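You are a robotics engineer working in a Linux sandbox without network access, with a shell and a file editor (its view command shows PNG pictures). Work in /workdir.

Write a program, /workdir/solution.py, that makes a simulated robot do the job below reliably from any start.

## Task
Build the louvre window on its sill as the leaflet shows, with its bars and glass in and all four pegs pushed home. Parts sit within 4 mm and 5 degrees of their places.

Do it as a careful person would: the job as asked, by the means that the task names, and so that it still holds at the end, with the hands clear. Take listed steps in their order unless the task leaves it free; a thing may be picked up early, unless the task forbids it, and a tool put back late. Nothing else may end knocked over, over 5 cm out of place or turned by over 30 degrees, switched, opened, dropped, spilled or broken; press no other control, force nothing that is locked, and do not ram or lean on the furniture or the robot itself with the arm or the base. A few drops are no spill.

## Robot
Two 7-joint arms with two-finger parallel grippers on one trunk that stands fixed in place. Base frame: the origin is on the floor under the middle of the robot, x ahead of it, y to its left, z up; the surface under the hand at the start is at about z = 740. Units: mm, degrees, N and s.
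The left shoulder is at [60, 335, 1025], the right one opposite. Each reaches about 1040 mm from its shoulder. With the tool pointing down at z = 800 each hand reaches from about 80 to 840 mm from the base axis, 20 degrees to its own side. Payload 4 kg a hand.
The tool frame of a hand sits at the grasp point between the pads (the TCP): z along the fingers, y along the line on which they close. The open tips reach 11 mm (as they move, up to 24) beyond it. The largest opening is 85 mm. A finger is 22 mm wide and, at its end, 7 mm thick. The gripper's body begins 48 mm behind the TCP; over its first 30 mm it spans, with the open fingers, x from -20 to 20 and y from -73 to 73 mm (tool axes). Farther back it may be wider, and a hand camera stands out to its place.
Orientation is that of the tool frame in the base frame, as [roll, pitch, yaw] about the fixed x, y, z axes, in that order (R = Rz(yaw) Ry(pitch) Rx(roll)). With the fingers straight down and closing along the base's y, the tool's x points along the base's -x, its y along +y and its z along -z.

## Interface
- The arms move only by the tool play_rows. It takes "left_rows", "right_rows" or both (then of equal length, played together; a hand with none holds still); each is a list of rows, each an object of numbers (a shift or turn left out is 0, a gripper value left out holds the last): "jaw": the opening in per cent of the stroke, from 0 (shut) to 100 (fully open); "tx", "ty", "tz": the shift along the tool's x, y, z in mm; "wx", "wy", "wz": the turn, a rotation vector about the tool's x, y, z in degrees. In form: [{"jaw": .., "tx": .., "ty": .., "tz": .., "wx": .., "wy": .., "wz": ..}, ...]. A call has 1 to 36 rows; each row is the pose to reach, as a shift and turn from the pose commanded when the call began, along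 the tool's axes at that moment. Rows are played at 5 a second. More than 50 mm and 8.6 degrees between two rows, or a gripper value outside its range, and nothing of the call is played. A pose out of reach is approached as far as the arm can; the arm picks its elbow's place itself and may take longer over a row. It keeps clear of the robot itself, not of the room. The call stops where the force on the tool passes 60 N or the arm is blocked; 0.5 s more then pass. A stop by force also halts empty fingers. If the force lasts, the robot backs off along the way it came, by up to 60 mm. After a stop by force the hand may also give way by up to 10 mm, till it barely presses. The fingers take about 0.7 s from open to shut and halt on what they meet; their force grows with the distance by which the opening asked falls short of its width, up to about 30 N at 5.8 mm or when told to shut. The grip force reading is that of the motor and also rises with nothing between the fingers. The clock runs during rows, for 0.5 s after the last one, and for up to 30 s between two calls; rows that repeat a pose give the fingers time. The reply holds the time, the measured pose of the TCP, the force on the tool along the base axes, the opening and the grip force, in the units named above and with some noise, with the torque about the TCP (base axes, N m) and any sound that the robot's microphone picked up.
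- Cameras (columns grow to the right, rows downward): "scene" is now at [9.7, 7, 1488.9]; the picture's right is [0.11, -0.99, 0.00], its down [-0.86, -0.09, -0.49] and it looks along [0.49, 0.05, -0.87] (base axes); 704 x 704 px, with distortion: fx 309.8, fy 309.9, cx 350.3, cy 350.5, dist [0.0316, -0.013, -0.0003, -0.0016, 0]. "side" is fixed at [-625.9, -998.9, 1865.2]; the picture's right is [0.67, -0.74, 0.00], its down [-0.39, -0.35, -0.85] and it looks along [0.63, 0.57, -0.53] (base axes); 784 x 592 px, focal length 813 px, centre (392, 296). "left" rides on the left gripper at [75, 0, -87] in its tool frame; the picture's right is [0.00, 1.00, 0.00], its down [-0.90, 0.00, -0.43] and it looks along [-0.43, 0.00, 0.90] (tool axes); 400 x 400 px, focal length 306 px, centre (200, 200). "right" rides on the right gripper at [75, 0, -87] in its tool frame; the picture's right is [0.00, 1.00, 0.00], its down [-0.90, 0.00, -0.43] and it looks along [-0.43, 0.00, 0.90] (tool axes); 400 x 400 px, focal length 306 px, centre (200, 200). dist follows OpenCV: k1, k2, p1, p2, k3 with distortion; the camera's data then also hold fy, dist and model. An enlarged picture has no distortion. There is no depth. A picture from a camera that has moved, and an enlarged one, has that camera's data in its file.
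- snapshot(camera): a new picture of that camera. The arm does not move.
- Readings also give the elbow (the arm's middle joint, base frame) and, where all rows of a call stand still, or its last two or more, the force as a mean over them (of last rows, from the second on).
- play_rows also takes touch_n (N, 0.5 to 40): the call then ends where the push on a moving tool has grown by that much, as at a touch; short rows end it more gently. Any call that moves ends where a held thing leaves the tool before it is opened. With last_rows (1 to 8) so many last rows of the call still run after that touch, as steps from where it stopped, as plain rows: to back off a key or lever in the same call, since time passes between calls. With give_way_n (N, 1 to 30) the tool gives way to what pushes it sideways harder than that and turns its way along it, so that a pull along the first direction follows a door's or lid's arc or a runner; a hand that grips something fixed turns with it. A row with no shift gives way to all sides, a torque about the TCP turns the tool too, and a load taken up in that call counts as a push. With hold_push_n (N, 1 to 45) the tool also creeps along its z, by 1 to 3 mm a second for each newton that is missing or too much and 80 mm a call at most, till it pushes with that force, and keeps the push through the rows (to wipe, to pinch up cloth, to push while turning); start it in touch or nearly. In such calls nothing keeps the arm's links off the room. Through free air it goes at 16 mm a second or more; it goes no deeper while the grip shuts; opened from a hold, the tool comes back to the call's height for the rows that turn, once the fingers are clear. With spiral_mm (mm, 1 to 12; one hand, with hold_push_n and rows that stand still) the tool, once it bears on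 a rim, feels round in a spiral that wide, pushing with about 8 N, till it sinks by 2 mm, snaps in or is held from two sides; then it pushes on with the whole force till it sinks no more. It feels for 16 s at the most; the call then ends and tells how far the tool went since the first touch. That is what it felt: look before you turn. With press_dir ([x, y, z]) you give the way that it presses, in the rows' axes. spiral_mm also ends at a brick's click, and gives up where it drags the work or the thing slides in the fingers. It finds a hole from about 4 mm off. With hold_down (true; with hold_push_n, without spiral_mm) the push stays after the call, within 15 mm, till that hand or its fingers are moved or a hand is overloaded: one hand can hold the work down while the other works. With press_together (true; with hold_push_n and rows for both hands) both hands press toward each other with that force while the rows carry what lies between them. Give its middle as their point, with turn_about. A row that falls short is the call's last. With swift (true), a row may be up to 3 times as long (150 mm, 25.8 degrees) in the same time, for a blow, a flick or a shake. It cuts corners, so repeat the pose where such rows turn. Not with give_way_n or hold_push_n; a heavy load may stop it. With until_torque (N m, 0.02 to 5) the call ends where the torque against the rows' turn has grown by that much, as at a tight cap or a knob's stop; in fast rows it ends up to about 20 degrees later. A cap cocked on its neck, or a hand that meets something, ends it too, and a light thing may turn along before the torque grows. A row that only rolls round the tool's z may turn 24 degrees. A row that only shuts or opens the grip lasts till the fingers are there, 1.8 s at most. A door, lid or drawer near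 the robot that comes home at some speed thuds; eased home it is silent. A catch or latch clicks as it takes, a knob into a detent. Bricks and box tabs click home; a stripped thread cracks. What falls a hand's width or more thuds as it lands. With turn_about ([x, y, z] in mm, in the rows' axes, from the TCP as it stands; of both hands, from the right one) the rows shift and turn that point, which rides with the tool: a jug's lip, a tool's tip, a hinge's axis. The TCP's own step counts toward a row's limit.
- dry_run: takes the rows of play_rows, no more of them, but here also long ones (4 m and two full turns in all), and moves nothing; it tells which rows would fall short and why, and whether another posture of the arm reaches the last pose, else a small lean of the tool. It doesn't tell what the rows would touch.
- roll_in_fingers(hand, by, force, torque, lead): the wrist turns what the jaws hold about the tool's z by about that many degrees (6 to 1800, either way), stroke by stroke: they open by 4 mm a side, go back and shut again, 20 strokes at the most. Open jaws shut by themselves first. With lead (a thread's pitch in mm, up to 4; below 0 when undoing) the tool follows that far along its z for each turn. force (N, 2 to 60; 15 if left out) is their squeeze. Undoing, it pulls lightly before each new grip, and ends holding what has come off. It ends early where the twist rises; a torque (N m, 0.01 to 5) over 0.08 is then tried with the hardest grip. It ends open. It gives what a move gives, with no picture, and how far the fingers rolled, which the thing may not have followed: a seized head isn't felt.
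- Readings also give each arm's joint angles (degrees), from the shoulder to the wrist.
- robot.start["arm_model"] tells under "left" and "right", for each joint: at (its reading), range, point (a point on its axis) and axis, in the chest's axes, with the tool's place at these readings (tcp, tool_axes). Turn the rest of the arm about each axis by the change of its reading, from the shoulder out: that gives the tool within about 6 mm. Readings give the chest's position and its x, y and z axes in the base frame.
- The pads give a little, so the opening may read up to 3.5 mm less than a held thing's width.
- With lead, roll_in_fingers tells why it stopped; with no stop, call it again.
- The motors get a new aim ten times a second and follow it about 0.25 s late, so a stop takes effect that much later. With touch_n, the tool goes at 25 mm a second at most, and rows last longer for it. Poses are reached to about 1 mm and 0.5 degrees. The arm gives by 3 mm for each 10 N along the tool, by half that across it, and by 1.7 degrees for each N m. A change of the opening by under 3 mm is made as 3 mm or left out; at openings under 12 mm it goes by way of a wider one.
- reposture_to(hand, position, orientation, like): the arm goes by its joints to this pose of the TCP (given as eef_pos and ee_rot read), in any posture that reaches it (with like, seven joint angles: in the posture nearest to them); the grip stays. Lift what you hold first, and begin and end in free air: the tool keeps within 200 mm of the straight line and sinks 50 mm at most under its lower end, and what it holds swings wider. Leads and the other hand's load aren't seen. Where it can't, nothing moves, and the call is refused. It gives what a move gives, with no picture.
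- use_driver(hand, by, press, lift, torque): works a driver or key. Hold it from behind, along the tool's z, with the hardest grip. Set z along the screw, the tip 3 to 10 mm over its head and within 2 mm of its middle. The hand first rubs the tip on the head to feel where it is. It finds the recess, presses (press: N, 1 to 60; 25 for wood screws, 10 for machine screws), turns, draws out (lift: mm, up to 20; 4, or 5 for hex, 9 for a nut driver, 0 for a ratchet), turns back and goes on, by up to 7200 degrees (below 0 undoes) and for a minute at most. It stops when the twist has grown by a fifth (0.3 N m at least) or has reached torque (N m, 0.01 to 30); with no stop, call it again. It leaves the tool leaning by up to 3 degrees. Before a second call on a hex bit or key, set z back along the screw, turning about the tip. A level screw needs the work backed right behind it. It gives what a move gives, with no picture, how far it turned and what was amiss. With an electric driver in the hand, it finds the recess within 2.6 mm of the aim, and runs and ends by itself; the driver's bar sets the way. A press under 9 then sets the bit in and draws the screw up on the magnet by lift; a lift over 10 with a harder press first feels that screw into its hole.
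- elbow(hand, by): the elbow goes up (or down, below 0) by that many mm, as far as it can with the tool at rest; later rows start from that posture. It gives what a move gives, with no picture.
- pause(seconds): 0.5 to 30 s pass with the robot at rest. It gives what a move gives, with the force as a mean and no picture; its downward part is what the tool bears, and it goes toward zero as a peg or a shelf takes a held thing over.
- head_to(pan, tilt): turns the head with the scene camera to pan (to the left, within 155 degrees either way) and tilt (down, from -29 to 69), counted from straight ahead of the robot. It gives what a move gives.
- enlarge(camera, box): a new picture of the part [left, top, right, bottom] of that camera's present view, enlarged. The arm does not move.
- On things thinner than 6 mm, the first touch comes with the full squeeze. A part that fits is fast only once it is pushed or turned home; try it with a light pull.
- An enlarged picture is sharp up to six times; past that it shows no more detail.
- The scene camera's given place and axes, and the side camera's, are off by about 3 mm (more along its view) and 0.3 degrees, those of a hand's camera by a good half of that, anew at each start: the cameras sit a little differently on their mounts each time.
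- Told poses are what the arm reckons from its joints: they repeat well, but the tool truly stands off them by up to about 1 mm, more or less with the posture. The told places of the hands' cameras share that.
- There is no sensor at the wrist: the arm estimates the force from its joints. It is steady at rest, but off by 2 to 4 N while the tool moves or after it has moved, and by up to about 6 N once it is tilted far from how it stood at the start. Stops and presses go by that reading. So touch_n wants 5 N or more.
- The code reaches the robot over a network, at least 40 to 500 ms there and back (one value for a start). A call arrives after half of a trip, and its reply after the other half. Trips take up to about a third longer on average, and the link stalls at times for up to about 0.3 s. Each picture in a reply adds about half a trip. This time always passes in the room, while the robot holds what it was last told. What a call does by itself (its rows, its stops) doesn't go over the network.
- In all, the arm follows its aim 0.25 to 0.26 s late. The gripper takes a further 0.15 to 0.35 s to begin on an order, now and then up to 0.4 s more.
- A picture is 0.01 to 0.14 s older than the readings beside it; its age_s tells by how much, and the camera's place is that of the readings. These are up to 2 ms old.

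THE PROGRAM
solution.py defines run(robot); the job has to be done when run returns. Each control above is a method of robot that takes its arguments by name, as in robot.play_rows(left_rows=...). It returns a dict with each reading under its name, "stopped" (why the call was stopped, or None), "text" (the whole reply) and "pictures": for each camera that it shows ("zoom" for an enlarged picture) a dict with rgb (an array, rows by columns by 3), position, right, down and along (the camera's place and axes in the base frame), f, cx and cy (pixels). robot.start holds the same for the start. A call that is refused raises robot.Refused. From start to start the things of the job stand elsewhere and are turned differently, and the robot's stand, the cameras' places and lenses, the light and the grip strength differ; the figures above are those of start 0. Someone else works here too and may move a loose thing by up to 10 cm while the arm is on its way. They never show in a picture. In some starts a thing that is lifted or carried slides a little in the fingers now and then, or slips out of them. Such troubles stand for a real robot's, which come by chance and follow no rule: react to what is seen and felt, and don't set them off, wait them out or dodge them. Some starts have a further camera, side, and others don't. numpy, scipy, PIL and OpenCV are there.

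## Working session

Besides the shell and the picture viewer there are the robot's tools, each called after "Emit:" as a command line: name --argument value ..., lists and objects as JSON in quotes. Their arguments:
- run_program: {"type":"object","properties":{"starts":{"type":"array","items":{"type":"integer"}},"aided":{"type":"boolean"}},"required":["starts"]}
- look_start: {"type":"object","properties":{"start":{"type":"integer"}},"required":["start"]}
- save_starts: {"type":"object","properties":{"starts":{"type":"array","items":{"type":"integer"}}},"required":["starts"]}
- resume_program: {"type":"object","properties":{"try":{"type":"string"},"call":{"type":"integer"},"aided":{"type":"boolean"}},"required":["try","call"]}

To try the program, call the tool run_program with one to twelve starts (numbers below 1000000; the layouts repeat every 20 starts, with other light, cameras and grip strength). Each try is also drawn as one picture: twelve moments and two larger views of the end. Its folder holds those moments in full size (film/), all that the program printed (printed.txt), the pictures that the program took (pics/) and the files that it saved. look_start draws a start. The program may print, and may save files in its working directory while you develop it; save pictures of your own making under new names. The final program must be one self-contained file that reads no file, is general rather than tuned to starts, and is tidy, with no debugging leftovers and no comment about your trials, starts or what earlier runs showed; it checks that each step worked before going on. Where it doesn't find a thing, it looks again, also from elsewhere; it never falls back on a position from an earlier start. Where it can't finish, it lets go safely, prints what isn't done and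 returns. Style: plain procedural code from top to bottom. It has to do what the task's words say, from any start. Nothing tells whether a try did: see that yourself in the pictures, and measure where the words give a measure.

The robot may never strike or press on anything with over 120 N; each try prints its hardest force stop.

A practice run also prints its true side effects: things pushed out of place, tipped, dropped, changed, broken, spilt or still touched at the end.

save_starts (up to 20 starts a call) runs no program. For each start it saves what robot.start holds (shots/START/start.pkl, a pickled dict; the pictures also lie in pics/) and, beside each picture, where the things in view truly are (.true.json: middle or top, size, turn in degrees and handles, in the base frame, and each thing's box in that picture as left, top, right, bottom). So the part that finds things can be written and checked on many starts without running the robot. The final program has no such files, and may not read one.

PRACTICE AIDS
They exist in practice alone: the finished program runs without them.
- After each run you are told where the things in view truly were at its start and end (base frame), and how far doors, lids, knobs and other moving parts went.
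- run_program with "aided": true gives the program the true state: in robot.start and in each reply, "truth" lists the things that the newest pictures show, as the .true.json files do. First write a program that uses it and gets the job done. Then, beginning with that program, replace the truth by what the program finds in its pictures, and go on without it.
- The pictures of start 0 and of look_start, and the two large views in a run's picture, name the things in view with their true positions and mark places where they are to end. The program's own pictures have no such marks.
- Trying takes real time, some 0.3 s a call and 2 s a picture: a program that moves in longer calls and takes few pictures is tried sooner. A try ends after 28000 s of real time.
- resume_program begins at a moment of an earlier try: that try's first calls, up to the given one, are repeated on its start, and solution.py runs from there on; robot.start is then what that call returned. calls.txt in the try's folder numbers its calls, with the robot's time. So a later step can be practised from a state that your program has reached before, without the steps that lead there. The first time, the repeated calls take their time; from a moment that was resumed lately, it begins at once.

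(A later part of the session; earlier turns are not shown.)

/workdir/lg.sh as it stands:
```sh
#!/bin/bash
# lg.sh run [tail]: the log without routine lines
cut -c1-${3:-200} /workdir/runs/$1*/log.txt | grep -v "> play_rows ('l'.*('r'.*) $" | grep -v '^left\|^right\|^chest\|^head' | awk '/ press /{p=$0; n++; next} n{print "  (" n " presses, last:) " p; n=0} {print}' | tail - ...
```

View /workdir/start0/pics/000_scene.png

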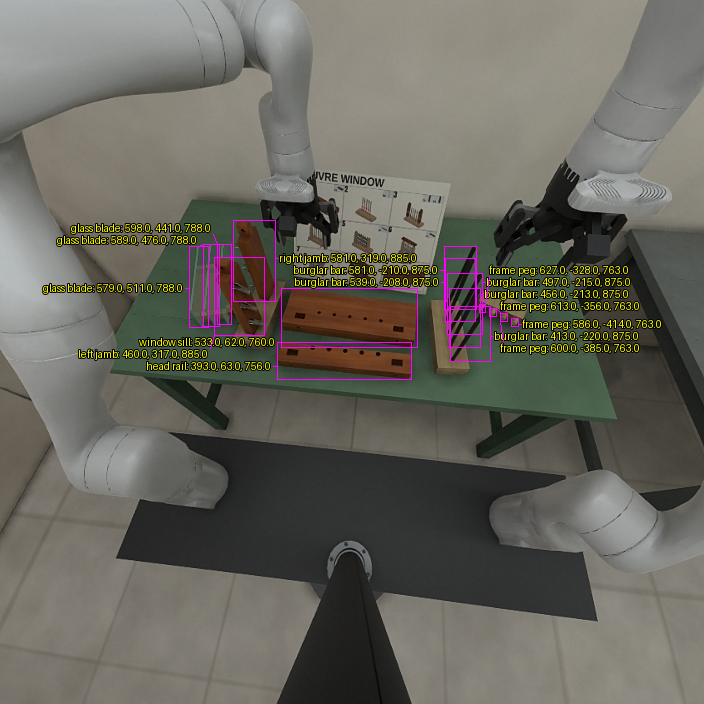

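```bash
cd /workdir && ls runs/ | tail -40 && ls runs/026_start42 | head -30 && ls runs/026_start42/film && ./lg.sh 026_start42 400 170 | head -330
```

```text
007_start21
008_start21
009_start21
010_start21
011_start21
012_start21
013_start21
014_start22
014_start24
015_start22
016_start22
017_start22
018_start22
019_start22
020_start22
021_start22
022_start22
023_start23
023_start25
023_start27
023_start28
024_start25
025_start23
026_start40
026_start41
026_start42
026_start43
026_start44
026_start45
026_start46
026_start47
026_start48
026_start49
026_start50
026_start51
027_start46
028_start46
029_start46
030_start46
031_start46
calls.txt
film
film.png
job_bar_1.pkl
job_bar_2.pkl
job_bar_3.pkl
job_bar_4.pkl
job_bar_5.pkl
job_glass_blade_1.pkl
job_glass_blade_2.pkl
job_glass_blade_3.pkl
job_head_rail.pkl
job_left_head_peg.pkl
job_left_jamb.pkl
job_left_sill_peg.pkl
job_right_head_peg.pkl
job_right_jamb.pkl
job_right_sill_peg.pkl
log.txt
ov0005.jpg
ov0037.jpg
ov0044.jpg
ov0045.jpg
ov0054.jpg
ov0056.jpg
ov0063.jpg
ov0064.jpg
ov0073.jpg
ov0075.jpg
ov0082.jpg
00_0s.png
01_35s.png
02_60s.png
03_101s.png
04_148s.png
05_213s.png
06_271s.png
07_381s.png
08_526s.png
09_686s.png
10_762s.png
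11_851s.png
3 spot sill [3] [553.4 42.9 780.0][-0.00 -0.00 5.02] [3.4 12.9 0.0 -0.0 -0.0 5.0] 0.83
4 spot sill [4] [553.4 43.1 780.0][-0.00 -0.00 5.02] [0.0 0.2 0.0 -0.0 -0.0 -0.0] 0.89
5 spot head rail [5] [451.1 22.7 772.0][-0.00 0.00 0.28] [1.1 -7.3 -0.0 -0.0 0.0 0.3] 0.26
7 spot head rail [7] [383.5 77.2 772.0][-0.00 -0.00 -8.71] [-66.5 47.2 -0.0 -0.0 -0.0 -8.7] 0.61
9 spot bar rack [9] [568.2 -205.9 780.0][0.00 -0.00 -2.02] [48.2 14.1 0.0 0.0 -0.0 -2.0] 0.92
10 spot bar rack [10] [568.3 -205.9 780.0][0.00 -0.00 -2.00] [0.1 -0.0 0.0 0.0 -0.0 0.0] 0.95
11 spot peg block [11] [531.5 -375.8 777.0][-0.00 -0.00 24.40] [11.5 -35.8 0.0 -0.0 -0.0 24.4] 0.95
12 spot peg block [12] [531.6 -375.7 777.0][-0.00 -0.00 24.47] [0.2 0.0 0.0 -0.0 -0.0 0.1] 0.99
13 spot jamb stand [13] [578.9 314.3 780.0][0.00 -0.00 10.77] [58.9 14.3 0.0 0.0 0.0 10.8] 0.88
14 spot jamb stand [14] [580.0 314.7 780.0][0.00 -0.00 10.75] [1.2 0.1 0.0 0.0 -0.0 -0.0] 0.96
33 mount scene [1.3 -0.8 3.4][-0.09 0.14 -0.15]
33 mount left [-2.1 1.1 -1.5][0.14 0.05 -0.07]
33 mount right [-1.1 -0.1 0.7][-0.02 0.21 0.00]
33 sill [552.9 40.5 780.0][-0.00 -0.00 5.19] [0.54 0.87 0.88 0.82 0.78 0.76 0.84 0.72 1.00 1.00 1.00]
33 head rail [383.7 74.8 772.0][0.00 0.00 -8.60] [0.00 0.92 0.95 0.97 0.89 0.93 0.86 0.78 1.00 0.00 1.00]
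33 bar rack [568.8 -208.5 780.0][-0.00 -0.00 -1.98] [0.69 0.89 0.87 0.86 0.00 0.89 0.89 0.00 0.99 0.98 0.00]
33 peg block [532.5 -378.2 777.0][-0.00 -0.00 24.56] [0.47 0.00 0.77 0.69 0.00 0.00 0.00 0.00 0.00 0.99 0.00]
33 jamb stand [577.9 309.9 780.0][0.00 0.00 10.85] [0.00 0.75 0.91 0.00 0.54 0.77 0.85 0.77 0.94 0.00 0.95]
33 agreement [0.85 0.94 0.78 0.87 1.00 1.00]
34 spot rack of glass [34] [631.0 478.3 750.0][-0.00 -0.00 13.06] [81.0 28.3 0.0 -0.0 -0.0 13.1] 0.90
35 spot rack of glass [35] [631.2 478.3 750.0][-0.00 0.00 13.11] [0.2 -0.1 -0.0 -0.0 0.0 0.1] 0.99
35 ==== SAVE bar_1 call 35
37 spot bar rack [37] [568.4 -209.6 780.0][-0.00 -0.00 -1.95] [-0.4 -1.1 0.0 -0.0 -0.0 0.0] 0.97
39 grip bar [0.1 -0.7 -0.2 -0.1 0.0 -0.1] [-28.2, 19.0, -63.7, 111.1, 40.6, 47.8, 122.1]
45 sight [44, 45] [-0.8 -0.2 -0.1 -0.2 0.2 0.1] held [1.00 1.00] anchors [1.00 1.00] True ['[-0.7 1.0 -0.2]', '[0.1 -0.1 -0.0]']
48 lined [0.10 -0.50 0.96] [-0.06 0.23 0.05] [26.6, 45.6, -54.4, 61.9, 54.7, 76.4, 120.0]
48 in [-0.03 -0.51 35.96 -0.06 0.23 0.05] [-2.2 -1.2 0.4]
49    > play_rows ('r', '[532.7 126.8 992.3]', '[-0.3 -0.3 8.1]', 10.1) 
49 in [1.01 -0.15 0.36 -0.06 0.13 0.05] [-0.3 -0.3 8.1]
52 SHORT right [2.5 0.1 4.3 0.0 0.1 -0.0] [27.0, 45.3, -53.7, 61.1, 54.0, 76.7, 120.7]
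54 spot sill [54] [552.9 40.5 780.0][-0.00 -0.00 5.22] [0.0 0.0 0.0 -0.0 -0.0 0.0] 1.00
54 inspect bar 54 [0.0 -0.0 -0.0 0.0 0.1 0.0] [0.97]
54 ==== SAVE bar_2 call 54
56 spot bar rack [56] [568.5 -209.6 780.0][-0.00 -0.00 -1.98] [0.0 -0.0 0.0 -0.0 -0.0 -0.0] 0.96
58 grip bar [-0.7 -0.2 -0.4 0.4 -0.4 0.2] [-22.6, 23.4, -57.8, 104.9, 43.0, 49.9, 123.1]
64 sight [63, 64] [-1.9 0.6 0.6 0.0 0.6 -0.0] held [1.00 1.00] anchors [1.00 1.00] True ['[-0.6 0.9 -0.2]', '[0.1 -0.0 -0.2]']
67 lined [-0.13 0.11 0.91] [-0.30 0.12 0.15] [21.5, 41.0, -52.8, 69.8, 52.1, 72.1, 118.7]
67 in [-0.11 0.14 35.91 -0.30 0.12 0.15] [0.5 0.2 0.8]
68 in [0.60 0.87 0.21 -0.21 0.02 0.19] [-1.2 -0.2 6.7]
71 SHORT right [1.7 -0.1 4.2 -0.0 0.0 0.0] [21.8, 40.7, -52.3, 69.2, 51.4, 72.4, 119.2]
73 spot sill [73] [552.9 40.5 780.0][-0.00 -0.00 5.22] [0.0 0.0 0.0 -0.0 -0.0 0.0] 1.00
73 inspect bar 73 [0.0 0.0 -0.0 0.0 0.1 0.0] [1.00]
73 ==== SAVE bar_3 call 73
75 spot bar rack [75] [568.7 -210.0 780.0][-0.00 -0.00 -1.97] [0.2 -0.4 0.0 0.0 -0.0 0.0] 0.98
77 grip bar [-0.4 0.3 -0.3 -0.0 -0.2 -0.3] [-19.3, 27.8, -53.7, 98.1, 43.4, 51.6, 127.2]
83 sight [82, 83] [-1.1 0.8 0.4 -0.2 0.5 0.1] held [1.00 1.00] anchors [0.98 1.00] True ['[-0.5 1.0 -0.2]', '[0.2 0.0 -0.3]']
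86 lined [0.66 0.10 -0.36] [0.09 0.11 0.19] [15.1, 37.4, -52.5, 75.9, 49.0, 68.3, 120.4]
86 in [0.67 -0.03 34.64 0.09 0.11 0.19] [0.6 -0.5 1.0]
87 in [1.46 0.31 -0.16 0.09 0.11 0.19] [-1.2 0.2 5.8]
90 SHORT right [2.5 -0.5 2.8 -0.0 0.0 0.0] [15.2, 36.9, -52.3, 75.2, 48.3, 68.8, 121.1]
92 spot sill [92] [552.9 40.5 780.0][-0.00 -0.00 5.21] [-0.0 -0.0 0.0 -0.0 -0.0 -0.0] 1.00
92 inspect bar 92 [0.0 0.0 0.0 0.4 1.4 -0.0] [1.00]
92 ==== SAVE bar_4 call 92
94 spot bar rack [94] [568.4 -210.2 780.0][-0.00 -0.00 -1.95] [-0.3 -0.2 0.0 -0.0 -0.0 0.0] 0.99
96 grip bar [0.0 0.5 0.6 -0.0 0.1 -0.1] [-15.8, 32.0, -49.7, 90.5, 43.2, 53.8, 130.8]
102 sight [101, 102] [-1.2 0.3 0.4 -0.2 0.4 0.1] held [1.00 1.00] anchors [0.98 1.00] True ['[-0.5 1.1 -0.2]', '[0.1 0.1 -0.2]']
104 lined [-0.30 -0.01 -0.51] [-0.15 0.32 -0.28] [10.3, 34.2, -51.2, 80.4, 46.0, 65.6, 121.3]
104 in [-0.29 0.04 34.49 -0.15 0.32 -0.28] [-0.8 -0.6 3.1]
105    > play_rows ('r', '[543.9 -3.6 991.6]', '[-1.0 0.3 7.7]', 10.1) 
105 in [0.26 0.61 -0.01 -0.06 0.22 -0.24] [-1.0 0.3 7.7]
108 SHORT right [1.6 -0.3 2.8 -0.1 0.1 -0.0] [10.4, 33.7, -51.2, 79.6, 45.3, 66.4, 122.1]
110 spot sill [110] [552.9 40.5 780.0][-0.00 -0.00 5.21] [0.0 -0.0 0.0 -0.0 -0.0 -0.0] 1.00
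110 inspect bar 110 [0.0 -0.0 0.0 0.2 1.7 -0.0] [1.00]
110 ==== SAVE bar_5 call 110
112 spot bar rack [112] [568.1 -210.3 780.0][-0.00 -0.00 -2.04] [-0.3 -0.1 0.0 0.0 -0.0 -0.1] 0.98
114 grip bar [0.0 -0.0 -0.0 -0.1 0.4 0.1] [-12.9, 36.3, -46.7, 82.1, 42.6, 56.7, 135.1]
120 sight [119, 120] [-0.8 -0.1 -0.2 -0.2 0.1 0.1] held [1.00 0.99] anchors [1.00 1.00] True ['[0.1 1.1 0.0]', '[0.1 0.1 -0.2]']
123 lined [-0.04 0.24 0.19] [-0.30 -0.04 -0.38] [5.5, 30.5, -49.2, 84.4, 42.0, 62.6, 124.3]
123 in [-0.01 0.25 35.19 -0.30 -0.04 -0.38] [-0.5 -0.6 0.6]
124    > play_rows ('r', '[547.2 -46.2 992.0]', '[-1.0 1.2 9.3]', 10.1) 
124 in [0.37 0.41 0.29 -0.40 -0.04 -0.31] [-1.0 1.2 9.3]
127 SHORT right [1.7 -0.4 4.0 0.0 0.0 0.0] [5.1, 30.7, -50.4, 83.6, 42.5, 63.9, 124.2]
129 spot sill [129] [552.9 40.5 780.0][-0.00 -0.00 5.21] [-0.0 0.0 0.0 -0.0 -0.0 -0.0] 1.00
129 inspect bar 129 [-0.0 -0.0 -0.0 -1.2 0.1 0.0] [0.97]
129 ==== SAVE left_jamb call 129
131 spot jamb stand [131] [578.7 309.0 780.0][0.00 0.00 10.80] [0.5 -1.0 0.0 0.0 -0.0 -0.0] 0.99
133 grip jamb [0.1 0.3 -0.1 0.1 0.2 0.0] [-0.3, 14.3, -8.9, 101.6, 8.9, 50.5, 156.3]
139 sight [138, 139] [-1.2 0.5 3.5 -0.1 0.0 -0.5] held [0.96 0.97] anchors [1.00 1.00] True ['[-0.0 0.4 -0.5]', '[-0.0 -0.0 -0.1]']
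140 lined [-0.02 0.35 -0.24] [0.11 0.12 -0.05] [7.8, 15.4, -20.3, 93.8, 15.1, 59.8, 142.3]
140 in [0.07 0.30 33.76 0.11 0.12 -0.05] [-0.3 -0.4 -2.6]
141 in [0.58 0.72 -2.63 0.10 -0.08 -0.05] [0.7 0.6 0.7]
145 spot sill [145] [552.9 40.4 780.0][-0.00 -0.00 5.21] [0.0 -0.1 0.0 -0.0 -0.0 0.0] 0.99
145 inspect jamb 145 [-0.2 0.4 -1.9 -0.2 0.5 0.1] [0.92]
145 ==== SAVE right_jamb call 145
147 spot jamb stand [147] [578.5 308.3 780.0][0.00 0.00 10.77] [-0.3 -0.6 0.0 0.0 -0.0 -0.0] 1.00
149 grip jamb [-0.2 -0.2 -0.3 -0.0 0.4 -0.4] [-4.3, 29.4, -11.5, 78.9, 11.2, 58.5, 159.0]
152 SHORT left [1.6 -0.0 2.9 -0.2 -0.1 -0.1] [37.3, 43.8, -29.0, 47.1, 32.9, 86.4, 116.1]
155 sight [154, 155] [-2.5 -0.8 3.2 -0.1 0.2 0.1] held [0.98 0.95] anchors [0.99 1.00] True ['[0.7 0.7 -0.5]', '[0.0 0.0 -0.1]']
156 lined [-0.12 -0.29 0.29] [-0.13 0.20 -0.52] [36.2, 43.2, -29.4, 51.2, 32.6, 82.9, 115.2]
156 in [-0.05 -0.21 34.29 -0.13 0.20 -0.52] [-1.1 -0.5 -1.6]
157 in [0.10 -0.45 -2.41 -0.04 0.20 -0.49] [0.0 1.0 2.1]
161 spot sill [161] [552.8 40.5 780.0][-0.00 -0.00 5.21] [-0.0 0.0 0.0 -0.0 -0.0 -0.0] 0.98
161 inspect jamb 161 [-0.2 -0.6 -0.6 -0.1 0.2 0.2] [0.90]
161 ==== SAVE left_sill_peg call 161
162 spot head rail [162] [383.6 74.7 772.0][0.00 0.00 -8.59] [-0.0 -0.0 -0.0 -0.0 -0.0 0.0] 1.00
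163 spot head rail [163] [383.7 74.7 772.0][0.00 0.00 -8.59] [0.0 -0.0 -0.0 -0.0 -0.0 -0.0] 1.00
165 spot head rail [165] [384.0 76.1 772.0][0.00 0.00 -8.68] [0.1 1.4 0.0 0.0 0.0 -0.1] 0.95
167 grip head rail [-0.4 -0.0 -0.3 -0.0 0.0 0.0] [16.4, 39.7, -18.3, 118.1, 1.3, 19.2, 67.3]
170    > play_rows ('l', '[348.5 72.8 766.7]', '[-0.7 -0.9 -0.8]', 58.1) stopped in row 9 (left hand): TOUCH
175 spot head rail [175] [348.4 70.7 772.3][0.10 0.20 5.74] [-0.9 -1.6 -0.0 -0.0 -0.0 0.1] 0.98
176 spot head rail [176] [348.6 70.8 772.3][0.10 0.20 5.76] [0.1 0.1 -0.0 -0.0 -0.0 0.0] 1.00
178 spot peg block [178] [530.6 -379.8 777.0][-0.00 -0.00 24.76] [-2.3 -0.7 -0.0 -0.0 0.0 0.2] 0.97
180 grip peg [-0.4 -0.5 0.2 -0.1 0.0 -0.3] [-63.8, 74.9, -81.7, 112.2, 84.3, 63.8, 157.2]
181 aside [0.0 0.0 0.0] roll 0
185 backed [12.6 -0.3 -3.2] [1.3 0.7 -0.7] [13.0, 51.0, -2.6, 77.4, 2.4, 51.7, 68.8] [378.9, 261.8, 1290.0]
188 sight [187, 188] [-0.1 -0.6 0.2 0.0 0.2 -0.2] held [1.00 0.00] anchors [1.00 1.00] True ['[-0.1 0.3 -0.3]', '[0.0 0.0 0.0]']
191 lined [-0.39 -0.64 -0.19] [0.32 0.11 -0.27] [36.4, 61.9, -49.4, 80.6, 66.3, 61.5, 81.6]
191 in [-35.44 -0.36 -0.10 0.32 0.11 -0.27] [-2.3 -0.9 2.8]
192    > play_rows ('r', '[424.1 169.6 776.1]', '[1.8 3.1 -0.2]', 14.4) stopped in row 15 (right hand): TOUCH
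193 in [-15.92 1.13 -1.43 0.42 0.51 -0.15] [1.9 3.5 0.0]
  (17 presses, last:) 214 press [-0.1 0.4 0.4 48.0 5.0 0.4] [-10.3 -3.7 -4.2 11.3 -1.7 2.9] [16.9 1.4 -0.4 -15.1 -2.1 1.8] [-178.8, -0.2, -84.9] [-179.9, 18.8, -174.3]
215 eased [0.1 0.4 0.2 47.3 5.1 0.2] [0.7 -1.5 -0.5 -1.9 0.5 1.8]
220 spot sill [220] [553.6 40.9 780.0][-0.00 -0.00 4.95] [0.8 0.4 0.0 -0.0 -0.0 -0.3] 0.98
220 inspect peg 220 [-0.5 0.5 0.0 0.0 -0.0 -0.0] [1.00 1.00 0.58 0.45 0.34 0.13 0.21 0.12]
220 ==== SAVE right_sill_peg call 220
221 spot head rail [221] [348.5 70.7 772.3][0.10 0.20 5.74] [-0.0 -0.1 -0.0 -0.0 -0.0 -0.0] 0.99
222 spot head rail [222] [348.6 70.8 772.3][0.10 0.20 5.76] [0.0 0.1 -0.0 -0.0 -0.0 0.0] 1.00
224 spot peg block [224] [530.7 -379.8 777.0][-0.00 -0.00 24.73] [0.1 -0.1 -0.0 -0.0 0.0 -0.0] 0.88
226 grip peg [0.1 -0.3 0.2 -0.2 -0.1 0.2] [-61.1, 69.4, -76.9, 116.6, 83.6, 57.0, 150.6]
227 aside [0.0 0.0 0.0] roll 0
231 backed [11.7 -1.1 -1.6] [0.6 -0.8 1.1] [27.7, 62.0, -2.3, 55.5, -17.6, 53.0, 65.9] [390.8, 161.8, 1223.0]
234 sight [233, 234] [-0.2 -0.8 -0.6 0.1 -0.0 -0.0] held [0.99 0.00] anchors [1.00 0.99] True ['[0.1 0.2 0.1]', '[0.1 -0.0 0.0]']
235 lined [-0.47 -0.16 0.26] [-0.08 -0.31 -0.02] [4.1, 46.1, -46.3, 121.3, 80.5, 39.3, 75.8]
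235 in [-35.48 -0.11 -0.01 -0.08 -0.31 -0.02] [-2.2 0.1 1.8]
236    > play_rows ('r', '[443.7 -108.0 775.7]', '[-1.1 0.1 2.3]', 14.4) stopped in row 11 (right hand): TOUCH
237 in [-21.20 0.19 -0.01 -0.08 -0.31 -0.22] [1.4 0.3 0.0]
  (19 presses, last:) 258 press [1.6 0.8 0.0 54.7 4.5 -0.2] [-10.6 -6.4 -3.5 14.0 0.6 3.6] [12.0 2.6 0.8 -25.4 -3.5 -0.6] [-178.9, -19.3, -84.9] [-179.5, 18.2, -174.5]
259 eased [2.0 0.8 -0.2 54.1 4.2 -0.4] [-0.6 -0.2 0.0 -4.9 0.6 -0.6]
264 spot sill [264] [555.2 41.1 780.0][-0.00 -0.00 5.86] [1.7 0.1 0.0 -0.0 -0.0 0.9] 0.98
264 inspect peg 264 [-0.4 0.5 -0.1 0.0 -0.0 -0.0] [0.98 0.91 0.58 0.51 0.37 0.35 0.24 0.25]
264 ==== SAVE glass_blade_1 call 264
266 spot rack of glass [266] [630.7 478.6 750.0][-0.00 0.00 13.09] [-0.4 0.5 0.0 0.0 -0.0 -0.0] 0.96
268 grip glass blade [0.2 -0.2 0.1 -0.2 0.4 -0.2] [-5.9, 50.4, 10.6, 72.7, -10.0, 57.4, 4.9]
270 STRAIN left [27.2 0.0 0.0]
274 sight [273, 274] [1.2 -0.4 0.8 -0.0 -0.2 -0.3] held [1.00 1.00] anchors [0.84 0.97 0.36 0.89 0.00 0.65] True ['[0.1 -0.3 -0.5]', '[0.0 0.1 -0.2]']
276 lined [0.23 0.25 -0.05] [-0.07 -0.08 -0.21] [47.2, 25.4, -6.1, 111.5, 50.8, 36.7, -7.6]
276 in [0.19 0.23 76.33 -0.07 -0.08 -0.21] [-0.7 3.1 -3.5]
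278 in [0.12 -0.54 -1.62 0.02 -0.18 -0.26] [-3.5 -0.2 1.9]
282 spot sill [282] [555.2 41.1 780.0][-0.00 -0.00 5.85] [-0.1 0.0 0.0 -0.0 -0.0 -0.0] 0.86
282 inspect glass blade 282 [-0.4 -1.2 -0.0 0.0 -0.1 0.1] [1.00]
282 ==== SAVE glass_blade_2 call 282
284 spot rack of glass [284] [630.5 479.0 750.0][-0.00 0.00 13.32] [-0.1 0.4 0.0 -0.0 -0.0 0.2] 0.89
286 grip glass blade [-0.0 -0.2 0.1 0.1 -0.2 0.1] [-20.9, 51.5, -12.5, 71.4, 11.6, 58.5, -6.3]
288 STRAIN left [29.6 0.0 0.0]
292 sight [291, 292] [1.6 -0.3 -0.1 -0.1 -0.4 -0.1] held [1.00 0.86] anchors [0.80 0.83 0.23 0.83 0.10 0.67] True ['[-0.1 -0.4 -0.6]', '[-0.2 0.1 0.1]']
295 lined [-0.63 0.29 -1.44] [0.48 0.18 0.05] [26.4, 23.6, -35.0, 104.4, 52.4, 54.1, -4.8]
295 in [-1.24 0.36 75.55 0.48 0.18 0.05] [0.5 2.1 -2.8]
297 in [-0.28 -1.31 -0.91 0.22 0.09 0.20] [-4.3 1.1 2.7]
301 spot sill [301] [555.2 41.1 780.0][-0.00 -0.00 5.85] [-0.0 -0.0 0.0 -0.0 -0.0 0.0] 0.86
301 inspect glass blade 301 [-0.3 -1.2 0.0 0.0 -0.1 0.0] [0.99]
301 ==== SAVE glass_blade_3 call 301
303 spot rack of glass [303] [631.0 478.9 750.0][-0.00 0.00 13.29] [0.5 -0.2 -0.0 -0.0 -0.0 -0.0] 0.98
305 grip glass blade [0.4 -0.8 -0.1 -0.0 0.1 0.1] [-22.1, 51.2, -7.6, 71.2, 7.0, 57.9, 0.4]
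307 STRAIN left [30.1 0.0 0.0]
311 sight [310, 311] [1.4 -1.2 1.8 -0.3 1.2 -0.2] held [1.00 0.88] anchors [0.69 0.86 0.26 0.84 0.26 0.66] True ['[0.1 0.4 -0.4]', '[-0.4 0.1 0.0]']
313 lined [0.35 0.34 -0.22] [-0.02 -0.10 0.08] [27.7, 18.4, -33.2, 96.5, 43.6, 62.0, 6.4]
313 in [0.22 0.30 76.12 -0.02 -0.10 0.08] [-2.3 1.3 -1.2]
315 in [0.47 -1.24 -1.94 -0.91 -0.10 0.13] [-4.0 3.1 1.5]
319 spot sill [319] [555.2 41.1 780.0][-0.00 -0.00 5.85] [0.0 0.0 0.0 -0.0 -0.0 -0.0] 0.86
319 inspect glass blade 319 [-0.5 -0.6 -0.0 0.0 -0.3 0.3] [1.00]
319 ==== SAVE head_rail call 319
320 spot sill [320] [555.2 41.1 780.0][-0.00 -0.00 5.85] [0.0 0.0 0.0 -0.0 -0.0 0.0] 0.87
320 inspect bar 320 [0.0 0.0 -0.0 -0.0 0.1 0.0] [0.84]
320 inspect bar 320 [0.0 -0.0 -0.0 -0.0 0.1 0.0] [0.84]
320 inspect bar 320 [0.0 -0.0 0.0 1.3 1.4 -0.0] [0.86]
320 inspect bar 320 [0.0 -0.0 0.0 0.1 1.2 -0.0] [0.84]
320 inspect bar 320 [-0.0 0.0 -0.0 -1.3 -1.0 0.0] [0.85]
320 LEANS [0.3 0.1] [0.5 0.2] [7.2 -4.2] [5.5 0.4] [-5.3 5.0]
344    > play_rows ('r', '[546.2 -48.4 1008.2]', '[-0.8 0.2 7.5]', 10.1) 
345    > play_rows ('r', '[546.2 -48.4 1008.2]', '[-0.7 0.2 7.4]', 10.1) 
350 spot sill [350] [555.2 41.1 780.0][-0.00 -0.00 5.86] [0.0 0.0 0.0 -0.0 -0.0 0.0] 0.86
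350 inspect bar 350 [0.0 0.0 -0.0 0.0 0.1 0.0] [0.84]
350 inspect bar 350 [0.0 0.0 -0.0 -0.0 0.1 0.0] [0.85]
350 inspect bar 350 [-0.0 0.0 -0.0 -0.2 -1.3 -0.0] [0.82]
350 inspect bar 350 [0.0 0.0 0.0 0.0 0.4 -0.0] [0.87]
350 inspect bar 350 [0.0 0.0 -0.0 0.0 0.1 0.0] [0.85]
350 LEANS [0.4 0.1] [0.5 0.2] [-6.0 -0.2] [1.9 0.2] [0.3 -0.1]
361 spot sill [361] [555.2 41.1 780.0][-0.00 -0.00 5.86] [-0.0 -0.0 0.0 0.0 -0.0 0.0] 0.87
361 inspect bar 361 [0.0 0.0 -0.0 0.0 0.1 0.0] [0.85]
361 inspect bar 361 [0.0 -0.0 -0.0 -0.0 0.1 0.0] [0.85]
361 inspect bar 361 [0.0 0.0 -0.0 -0.1 0.1 -0.0] [0.81]
361 inspect bar 361 [0.0 -0.0 -0.0 -0.0 -0.0 -0.0] [0.87]
361 inspect bar 361 [0.0 -0.0 -0.0 0.0 0.1 0.0] [0.87]
361 LEANS [0.4 0.1] [0.4 0.2] [0.3 0.4] [-0.1 0.2] [0.5 -0.1]
363 spot head rail [363] [348.9 72.5 772.3][0.10 0.20 5.59] [0.5 1.6 -0.0 0.0 0.0 -0.2] 0.99
365 grip head rail [-0.1 -0.7 -0.3 -0.1 -0.1 -0.2] [17.1, 38.4, -23.3, 125.2, 24.6, 12.2, 25.6]
371 sight [370, 371] [0.9 -1.1 0.5 0.3 0.2 0.1] held [0.76 0.97] anchors [0.00 0.87 0.00 0.78 0.00 0.70] True ['[-0.0 0.0 0.0]', '[-0.3 0.1 0.2]']
372 lined [0.07 -0.49 -0.19] [0.21 0.15 0.23] [4.0, 34.6, -43.4, 67.8, 15.0, 77.6, 41.3]
372 in [0.11 -0.61 33.81 0.21 0.15 0.23] [-1.4 -1.2 -2.6]
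373 in [0.40 -0.52 0.02 0.01 -0.05 0.17] [-2.1 1.4 4.3]
375 SHORT left [-0.4 0.6 3.3 -0.0 0.0 -0.0] [4.0, 34.3, -43.1, 67.6, 14.6, 77.7, 41.7]
377 spot sill [377] [555.1 41.1 780.0][-0.00 -0.00 5.86] [-0.1 -0.0 0.0 -0.0 -0.0 -0.0] 0.87
377 inspect head rail 377 [0.4 -0.5 -0.2 -0.1 -0.1 0.2] [1.00]
377 ==== SAVE left_head_peg call 377
379 spot peg block [379] [531.1 -380.3 777.0][-0.00 -0.00 24.77] [0.1 -0.6 -0.0 0.0 0.0 0.0] 0.89
381 grip peg [-0.7 -0.2 0.5 -0.0 0.1 0.3] [-57.6, 67.0, -75.3, 120.2, 84.9, 55.0, 143.5]
382 aside [0.0 0.0 0.0] roll 0
386 backed [12.0 0.2 -2.7] [1.0 -1.0 0.8] [-5.2, 34.0, -41.0, 71.2, 21.9, 82.1, 50.3] [291.0, 358.4, 1376.0]
389 sight [388, 389] [-1.0 -0.9 0.4 0.1 -0.1 0.0] held [0.97 0.00] anchors [0.93 0.98] True ['[0.1 0.2 0.1]', '[0.1 -0.3 0.0]']
390 lined [-0.28 -0.33 -0.18] [-0.10 -0.07 -0.28] [37.1, 46.3, -57.0, 61.6, 51.4, 86.4, 100.4]
390 in [-35.31 -0.05 -0.24 -0.10 -0.07 -0.28] [-0.4 1.7 0.3]
391    > play_rows ('r', '[424.4 168.6 1016.7]', '[-1.1 0.3 1.9]', 14.4) stopped in row 14 (right hand): TOUCH
392 in [-15.51 0.56 -0.46 -0.10 0.23 0.33] [-1.0 1.5 0.9]
  (17 presses, last:) 411 press [1.4 0.9 0.9 49.1 6.1 0.4] [-5.9 -2.1 -1.4 11.7 -2.8 1.1] [14.0 1.9 0.9 -17.9 -4.0 0.2] [-178.8, -0.1, -83.7] [-179.9, 19.1, -172.9]
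412 eased [1.3 0.7 0.4 48.2 6.0 0.1] [3.0 0.4 -0.5 -4.6 -1.0 1.1]
417 spot sill [417] [555.2 41.1 780.0][-0.00 -0.00 5.86] [0.1 0.0 0.0 -0.0 -0.0 0.0] 0.88
417 inspect peg 417 [1.0 0.8 0.3 0.0 0.0 -0.0] [1.00 0.51 0.48 0.38 0.39 0.41 0.42 0.48]
417 ==== SAVE right_head_peg call 417
419 spot peg block [419] [531.7 -381.3 777.0][-0.00 -0.00 25.43] [0.1 -1.2 -0.0 0.0 0.0 0.7] 0.99
421 grip peg [-0.8 0.1 -0.6 0.0 0.1 0.1] [-53.6, 62.3, -71.4, 123.6, 85.2, 49.6, 137.9]
422 aside [0.0 0.0 0.0] roll 0
426 backed [11.4 -0.9 -3.0] [-0.4 -0.2 -0.3] [19.5, 46.3, -33.9, 49.4, 11.4, 75.1, 40.9] [347.1, 235.1, 1318.0]
429 sight [428, 429] [-1.0 -0.7 -0.4 0.1 0.0 0.1] held [0.95 0.00] anchors [0.95 0.97] True ['[0.1 0.0 0.2]', '[-0.1 -0.3 -0.0]']
430 lined [-0.28 0.28 0.38] [-0.18 -0.10 -0.15] [-16.7, 26.6, -74.5, 100.5, 39.8, 66.8, 117.6]
430 in [-35.25 0.43 0.29 -0.18 -0.10 -0.15] [-0.1 -0.6 0.2]
431    > play_rows ('r', '[453.2 -108.6 1017.9]', '[-2.6 0.3 2.1]', 14.4) stopped in row 13 (right hand): TOUCH
432 in [-16.44 0.60 -0.40 -0.08 0.40 -0.02] [-2.6 0.4 2.1]
  (16 presses, last:) 450 press [2.3 1.4 1.6 50.7 5.1 1.3] [-10.2 -5.1 -3.2 8.1 0.3 0.6] [13.5 1.6 0.8 -21.5 -4.9 3.4] [-179.2, -19.2, -83.3] [-179.7, 19.2, -173.6]
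451 eased [2.8 1.2 1.5 50.4 4.8 1.1] [0.3 -0.6 -0.9 -6.4 -2.5 1.4]
456 spot sill [456] [555.2 41.1 780.0][-0.00 -0.00 5.86] [0.0 -0.0 0.0 -0.0 -0.0 0.0] 0.85
456 inspect peg 456 [-0.7 0.6 -0.3 0.0 -0.0 -0.0] [0.67 0.55 0.38 0.36 0.58 0.48 0.53 0.52]
```

View /workdir/runs/026_start42/film.png

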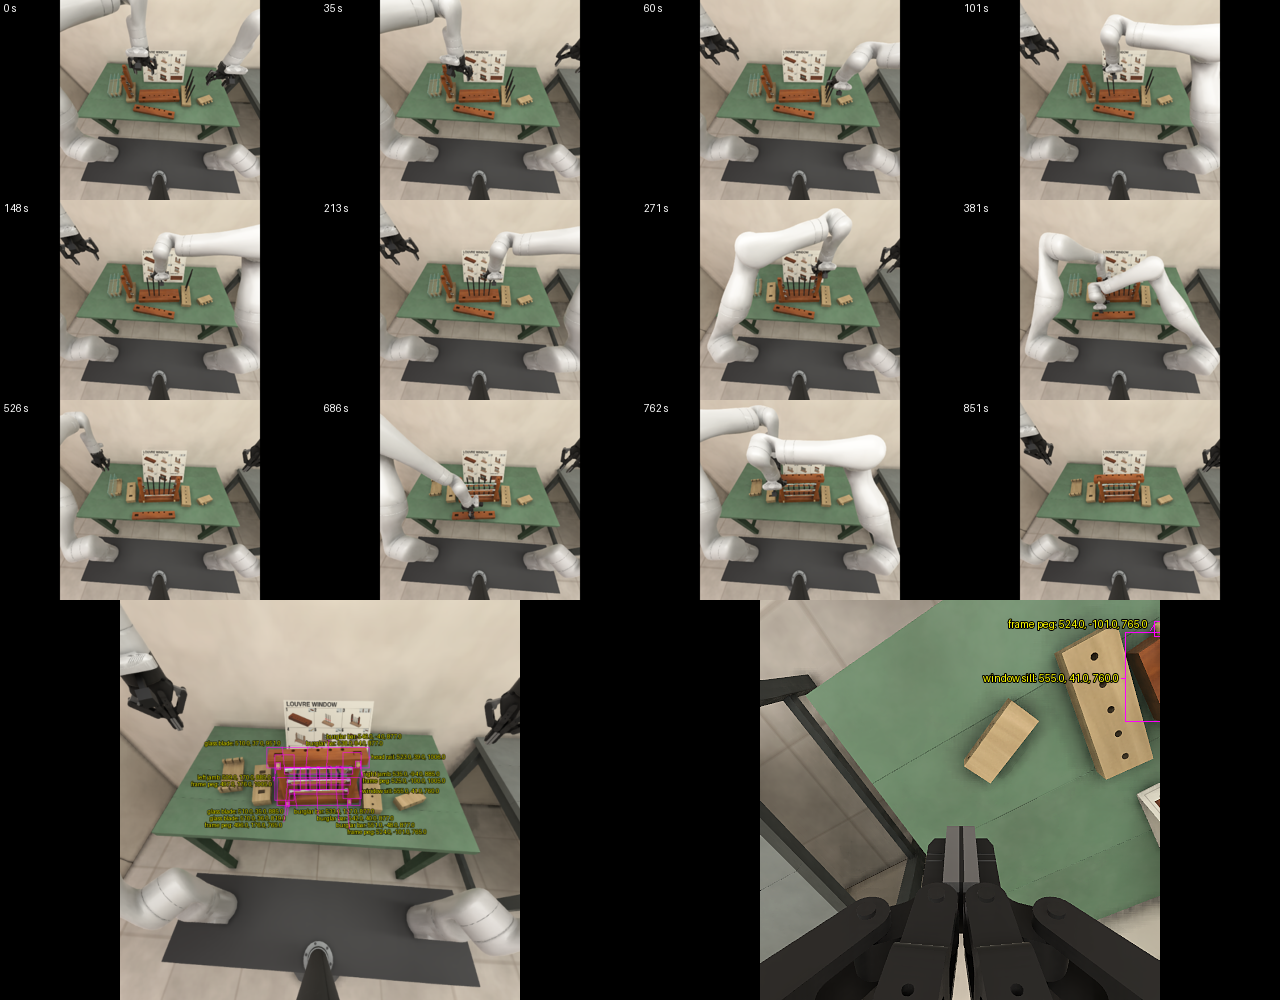

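```bash
cd /workdir && cat dev/off.py dev/ik.py dev/lay.py; for s in 40 41 42 43 44 45 46 47 48 49 50 51; do echo "== $s"; cat runs/026_start$s/printed.txt | head -5; grep -h "inspect peg" runs/026_start$s/log.txt | cut -c1-150; done
```

```text
import glob, time, pickle, sys
src=''.join(open(f).read() for f in sorted(glob.glob('/workdir/dev/[1-8]0_*.py')))
exec(compile(src,'lib','exec'))
np.set_printoptions(precision=2,suppress=True,linewidth=170)
def fmt(a,n=1): return '['+' '.join('%.*f'%(n,x) for x in np.ravel(a))+']'
def pp(P): return fmt(P[:3,3])+fmt(Rotation.from_matrix(P[:3,:3]).as_euler('xyz',degrees=True),2)
def unpack(d):
    v=dict(d); rgb=cv2.imdecode(d['rgb'],1); v['rgb']=rgb; v.update(develop(rgb)); return v
def survey(path):
    rec=pickle.load(open(path,'rb')); job.clear(); job.update(rec['job'],parts=[]); V={}
    for d in rec['views']: V.setdefault(d['tag'],[]).append(unpack(d))
    T={}
    for t in rec['truth']: T.setdefault(t['name'],[]).append(t)
    return V,T
def overlay(view,parts,size=600):
    k=size/view['rgb'].shape[0]; im=cv2.resize(view['rgb'][...,::-1],None,fx=k,fy=k,interpolation=cv2.INTER_CUBIC)
    for part in parts:
        P,way,off=match_edges(view,part,1.0)
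        for u,o in zip(project(view,apply(part['pose'],P))*k-.5,off):
            cv2.circle(im,(int(u[0]*16),int(u[1]*16)),18,(0,255,0) if abs(o)<0.7 else (255,0,255),-1,cv2.LINE_AA,4)
    return im
def sheet(ims,cols,path='/tmp/a.png'):
    ims=list(ims); ims+=[ims[0]*0]*(-len(ims)%cols)
    cv2.imwrite(path,np.vstack([np.hstack(ims[i:i+cols]) for i in range(0,len(ims),cols)]))

SILL=beam_model(124,370,40,-33,(18.8,28.8),5.25,-15); RAIL=beam_model(58,350,32,0,(19.6,29.6),6.4,-16)
def calib(V,T):
    s=T['window sill'][0]; r=T['head rail'][0]
    sill=new_part('sill',SILL,shift(*s['centre'][:2],780)@turn('z',s['yaw']+90)); rail=new_part('rail',RAIL,shift(*r['centre'][:2],772)@turn('z',r['yaw']+90))
    vs=V['sill']+V['rail']+V['cal']; fl=(10,10,0,0,0,5)
    for reach in(6,2):
        m=fit(vs,[(sill,fl),(rail,fl)],reach,{'scene':(4,4,6,.4,.4,.4),'left':(2,2,2,.25,.25,.25),'right':(2,2,2,.25,.25,.25)})
        for c in m: job[c]['mount']=m[c]
    for l in V.values():
        for v in l: v['pose']=v['told']@job[v['camera']]['mount']
    return sill,rail
def onplane(view,px,z):
    d=view['pose'][:3,:3]@np.r_[(np.array(px)-view['centre'])/view['f'],1]; e=view['pose'][:3,3]; return e+d*(z-e[2])/d[2]
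def fit_params(views,part,make,p0,slack,pslack,reach=3):
    """joint fit of pose and model params (numeric derivative of the matched points by nearest counterpart)"""
    from scipy.spatial import cKDTree
    p=np.array(p0,float); prior=part['pose']
    for reach in np.geomspace(reach,1,7):
        part['model']=make(p); rows=[];offs=[]
        for v in views:
            P,way,off=match_edges(v,part,reach); ok=np.isfinite(off); P,way,off=P[ok],way[ok],off[ok]
            if not len(P): continue
            loc=way@part['pose'][:3,:3]; row=[np.c_[loc,np.radians(np.cross(P,loc))]]
            for i in range(len(p)):
                q=p.copy(); q[i]+=0.02; e=outline(v,{**part,'model':make(q)},True)[:,:3]
                d=e[cKDTree(e).query(P)[1]]-P; d[norm(d)>0.2]=0; row.append(((d*loc).sum(1)/0.02)[:,None])
            rows.append(np.hstack(row)); offs.append(off)
        A=np.vstack(rows); b=np.concatenate(offs); sl=np.r_[slack,pslack]+1e-4; drift=np.r_[between(prior,part['pose']),p-p0]; st=np.zeros(len(sl))
        for sp in reach*np.array([1,.5,.3,.25]):
            W=A.T/(1+((b-A@st)/sp)**2)**2; st=np.linalg.solve(W@A+np.diag(sl**-2.),W@b-drift/sl**2)
        part['pose']=part['pose']@from_twist(st[:6]); p+=st[6:]
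    part['model']=make(p); return p

def load_views(run):
    out={}
    with open('/workdir/runs/%s/views.pkl'%run,'rb') as f:
        while True:
            try: d=pickle.load(f)
            except EOFError: return out
            out[d['id']]=d
def unpack2(d):
    v=dict(d); rgb=np.ascontiguousarray(cv2.imdecode(d['rgb'],1)[...,::-1]); v['rgb']=rgb; v.update(develop(rgb)); return v
def note(*a): print(*a)
def draw(*a): pass
def restore(run,name,d=None):
    job.clear(); job.update(pickle.load(open('/workdir/runs/%s/job_%s.pkl'%(run,name),'rb')))
    if d:
        for p,(n,P) in zip(job['parts'],d['parts']): p['pose']=P
import numpy as np, pickle, json, glob
from scipy.spatial.transform import Rotation as Rot
from scipy.optimize import least_squares
AM=pickle.load(open('/workdir/shots/0/start.pkl','rb'))['arm_model']
def rot(axis,deg): return Rot.from_rotvec(np.array(axis,float)/np.linalg.norm(axis)*np.radians(deg)).as_matrix()
DOWN=np.diag([-1.,1,-1])
def tool(yaw=0,tilt=0,spin=0): return rot([0,0,1],yaw)@rot([0,1,0],-tilt)@rot([0,0,1],spin)@DOWN
def fk(h,q):
    m=AM[h];R=np.eye(3);t=np.zeros(3);P=[];A=[]
    for a,p,q0,qi in zip(m['axis'],m['point'],m['at'],q):
        p=np.array(p);P.append(R@p+t);A.append(R@a);Q=rot(a,qi-q0);t=t+R@(p-Q@p);R=R@Q
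    return R@m['tcp']+t+[0,0,1024.8],R@np.array(m['tool_axes']).T,np.array(P)+[0,0,1024.8],np.array(A)
def ik(h,p,R,psi,q0):
    s=np.array([60,335 if h=='left' else -335,1025.]);w=np.array(p)-R[:,2]*309.5;d=np.linalg.norm(w-s)
    if d>732: return None,d
    a=(w-s)/d;up=np.array([0,0,1.])-a*a[2];up/=np.linalg.norm(up);out=np.cross(up,a)*(1 if h=='left' else -1)
    x=(421**2-314**2+d*d)/2/d;e=s+a*x+np.sqrt(421**2-x*x)*(np.cos(np.radians(psi))*up+np.sin(np.radians(psi))*out)
    def res(q):
        t,Q,P,_=fk(h,q);return np.r_[t-p,Rot.from_matrix(Q.T@R).as_rotvec()*300,(P[3]-e)*.1]
    return least_squares(res,q0,method='lm').x,d
def show(name,h,p,R,q7=140):
    s=''
    for psi in(0,25,50,75):
        best=None
        for q5 in(20,90,-40):
            q,d=ik(h,np.array(p,float),R,psi,[-20,30,-40,90,q5,70,q7])
            if q is None: break
            if q[1]>0 and q[5]>0 and abs(q[4])<180: best=q;break
        if best is not None: s+=' |'+' '.join('%4d'%v for v in best[[1,3,4,5,6]])
        else: s+=' | -'
    print('%-26s d=%d'%(name,d),s)
if __name__=='__main__':
    print('psi 0,25,50,75: j2 j4 j5 j6 j7')
    for y in(0,-20):
        show('bar near %d'%y,'right',[372,-200,990],tool(y,22));show('bar far %d'%y,'right',[669,-200,1040],tool(y,22))
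    for y in(0,15,30):
        show('hole left %d'%y,'right',[590,155,1030],tool(y,22));show('hole right %d'%y,'right',[515,-40,990],tool(y,22))
    for x in(360,610):
        for y in(-28,0,30): show('peg %d %d'%(x,y),'right',[x,-400,776],tool(y,30))
    for x in(400,520):
        show('sillpeg L %d'%x,'right',[x,200,778],tool(10,30));show('sillpeg R','right',[x,-100,778],tool(10,30))
        show('headpeg L %d'%x,'right',[x,200,1020],tool(10,30));show('headpeg R','right',[x,-100,1020],tool(10,30))
    for x in(384,654):
        for y in(-6,11): show('jamb %d %d'%(x,y),'left',[x,320,1000],tool(y,22))
    show('jamb L','left',[500,200,1000],tool(-18,22));show('jamb R','left',[576,-100,1045],tool(10,22));show('jamb R','left',[520,-90,1045],tool(-18,22))
    for y in(-21,22):
        show('glass %d'%y,'left',[530,520,825],tool(y));show('glass flip %d'%y,'left',[640,500,825],tool(y+180),-20);show('glass hi','left',[600,500,1150],tool(y+180),-20)
    for sp,q7 in((90,50),(-90,-110)):
        show('blade lo %d'%sp,'left',[460,60,850],tool(0,30,sp),q7);show('blade hi %d'%sp,'left',[440,60,1050],tool(0,30,sp),q7)
        show('rail pick %d'%sp,'left',[340,60,766],tool(0,0,sp),q7);show('rail put %d'%sp,'left',[570,40,1060],tool(0,0,sp),q7)
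import json,glob
def layout(n):
    T={}
    for f in glob.glob('/workdir/shots/%d/pics/*.true.json'%n)+glob.glob('/workdir/shots/%d/*.true.json'%n):
        d=json.load(open(f)); d=d if isinstance(d,list) else d.get('things',d.get('truth'))
        for t in d: T.setdefault(t['name'],{})[tuple(t['centre'])]=t
    return {k:list(v.values()) for k,v in T.items()}
== 40
astray bar 5 the bar slipped out of the fingers
Not done: the right arm did not get where it was sent
== 41
Not done: the right arm did not get where it was sent
220 inspect peg 220 [-3.9 0.6 -0.2 -0.0 -0.0 -0.0] [1.00 0.98 0.76 0.45 0.34 0.31 0.25 0.38]
== 42
The window is built.
220 inspect peg 220 [-0.5 0.5 0.0 0.0 -0.0 -0.0] [1.00 1.00 0.58 0.45 0.34 0.13 0.21 0.12]
264 inspect peg 264 [-0.4 0.5 -0.1 0.0 -0.0 -0.0] [0.98 0.91 0.58 0.51 0.37 0.35 0.24 0.25]
417 inspect peg 417 [1.0 0.8 0.3 0.0 0.0 -0.0] [1.00 0.51 0.48 0.38 0.39 0.41 0.42 0.48]
456 inspect peg 456 [-0.7 0.6 -0.3 0.0 -0.0 -0.0] [0.67 0.55 0.38 0.36 0.58 0.48 0.53 0.52]
== 43
not home left head peg
The window is built.
213 inspect peg 213 [0.0 -0.1 -0.0 0.0 -0.0 0.0] [1.00 1.00 0.63 0.28 0.55 0.53 0.18 0.36]
263 inspect peg 263 [0.2 -0.2 0.1 0.0 0.0 0.0] [1.00 0.82 0.56 0.41 0.31 0.22 0.11 0.29]
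438 inspect peg 438 [-38.0 1.5 0.1 0.0 -0.0 0.0] [0.65 0.63 0.71 0.51 0.67 1.00 1.00 0.69]
465 inspect peg 465 [-36.2 1.8 0.3 0.0 -0.0 0.0] [0.63 0.63 0.47 0.35 0.51 1.00 0.88 0.59]
491 inspect peg 491 [-35.7 1.7 0.4 0.0 -0.0 0.0] [0.56 0.65 0.55 0.49 0.48 0.91 0.66 0.46]
534 inspect peg 534 [-5.0 0.3 0.1 -0.0 0.0 -0.0] [0.68 0.68 0.46 0.35 0.39 0.44 0.40 0.35]
559 inspect peg 559 [0.3 0.9 -0.2 -0.0 -0.0 -0.0] [0.62 0.59 0.48 0.34 0.45 0.42 0.43 0.34]
== 44
The window is built.
228 inspect peg 228 [-0.1 0.2 -0.0 0.0 -0.0 -0.0] [1.00 0.84 0.58 0.56 0.35 0.22 0.26 0.11]
277 inspect peg 277 [-0.5 -0.1 -0.0 0.0 -0.0 0.0] [1.00 0.98 0.55 0.44 0.46 0.38 0.34 0.17]
513 inspect peg 513 [-0.2 0.6 0.1 0.0 0.0 -0.0] [1.00 1.00 0.76 0.54 0.39 0.48 0.34 0.53]
557 inspect peg 557 [0.2 0.6 -0.2 0.0 -0.0 -0.0] [1.00 0.86 0.62 0.44 0.70 0.73 0.66 0.45]
== 45
Not done: the right arm did not get where it was sent
== 46
The window is built.
193 inspect peg 193 [-31.5 0.5 -0.2 -0.0 -0.0 -0.0] [0.70 0.55 0.59 0.64 1.00 1.00 0.82 0.56]
226 inspect peg 226 [0.7 -0.4 -0.0 -0.0 -0.0 0.0] [0.97 0.77 0.61 0.35 0.28 0.22 0.18 0.15]
288 inspect peg 288 [-0.4 0.1 -0.1 -0.0 -0.0 -0.0] [1.00 1.00 0.60 0.65 0.32 0.28 0.25 0.19]
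564 inspect peg 564 [-0.3 0.2 0.0 0.0 0.0 -0.0] [1.00 1.00 0.65 0.44 0.34 0.34 0.30 0.33]
607 inspect peg 607 [-15.2 0.4 -0.2 0.0 -0.0 -0.0] [0.54 0.52 0.63 0.48 0.44 0.35 0.47 0.45]
629 inspect peg 629 [-14.5 0.0 -0.1 -0.0 -0.0 -0.0] [0.44 0.50 0.62 0.43 0.45 0.41 0.43 0.38]
651 inspect peg 651 [1.5 0.1 0.1 -0.0 0.0 -0.0] [0.72 0.64 0.52 0.54 0.37 0.43 0.53 0.34]
== 47
The window is built.
210 inspect peg 210 [-0.4 -0.7 -0.2 -0.0 -0.0 0.0] [1.00 0.80 0.46 0.27 0.42 0.35 0.14 0.22]
256 inspect peg 256 [0.5 0.1 0.0 0.0 -0.0 -0.0] [0.69 0.58 0.39 0.49 0.38 0.42 0.38 0.40]
502 inspect peg 502 [0.7 0.1 0.1 -0.0 0.0 -0.0] [1.00 0.66 0.58 0.39 0.30 0.39 0.34 0.30]
546 inspect peg 546 [1.0 0.6 -0.1 0.0 -0.0 -0.0] [1.00 0.48 0.42 0.25 0.29 0.34 0.18 0.17]
== 48
The window is built.
222 inspect peg 222 [-0.1 -0.2 -0.1 0.0 -0.0 0.0] [1.00 0.84 0.60 0.54 0.41 0.27 0.25 0.25]
272 inspect peg 272 [-0.6 -0.3 0.0 0.0 -0.0 0.0] [0.98 0.98 0.51 0.43 0.23 0.30 0.20 0.32]
461 inspect peg 461 [0.1 0.6 0.1 0.0 0.0 -0.0] [1.00 0.98 0.62 0.41 0.32 0.45 0.38 0.41]
509 inspect peg 509 [-0.7 0.1 -0.1 -0.0 -0.0 -0.0] [1.00 1.00 0.46 0.52 0.38 0.38 0.19 0.19]
== 49
Not done: the left arm did not get where it was sent
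== 50
Not done: the left arm did not get where it was sent
== 51
The window is built.
214 inspect peg 214 [-0.1 0.1 0.0 0.0 -0.0 0.0] [0.98 0.98 0.31 0.20 0.13 0.24 0.08 0.10]
263 inspect peg 263 [-0.4 0.3 -0.1 0.0 -0.0 -0.0] [1.00 1.00 0.51 0.40 0.26 0.45 0.14 0.26]
415 inspect peg 415 [0.1 -0.0 -0.0 -0.0 0.0 0.0] [1.00 1.00 0.42 0.39 0.21 0.18 0.22 0.13]
459 inspect peg 459 [0.5 1.0 -0.0 -0.0 -0.0 -0.0] [1.00 0.76 0.43 0.35 0.43 0.36 0.38 0.32]
```

```bash
cd /workdir && python mont.py /tmp/m.png 3 600 runs/026_start42/ov0456.jpg runs/026_start43/ov0559.jpg runs/026_start46/ov0651.jpg runs/026_start47/ov0256.jpg runs/026_start43/ov0534.jpg runs/026_start46/ov0607.jpg; cat mont.py
```

```text
import sys
from PIL import Image, ImageDraw
# usage: mont.py out cols size files...
out,cols,size=sys.argv[1],int(sys.argv[2]),int(sys.argv[3]); fs=sys.argv[4:]
rows=(len(fs)+cols-1)//cols
ims=[Image.open(f).convert('RGB') for f in fs]
h=int(size*ims[0].height/ims[0].width)
W=Image.new('RGB',(cols*size,rows*h))
for j,(f,im) in enumerate(zip(fs,ims)):
    s=min(size/im.width,h/im.height)
    im=im.resize((int(im.width*s),int(im.height*s)),Image.LANCZOS)
    ImageDraw.Draw(im).text((3,3),f.split('/')[-1],fill=(255,255,0))
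    W.paste(im,((j%cols)*size,(j//cols)*h))
W.save(out)
```

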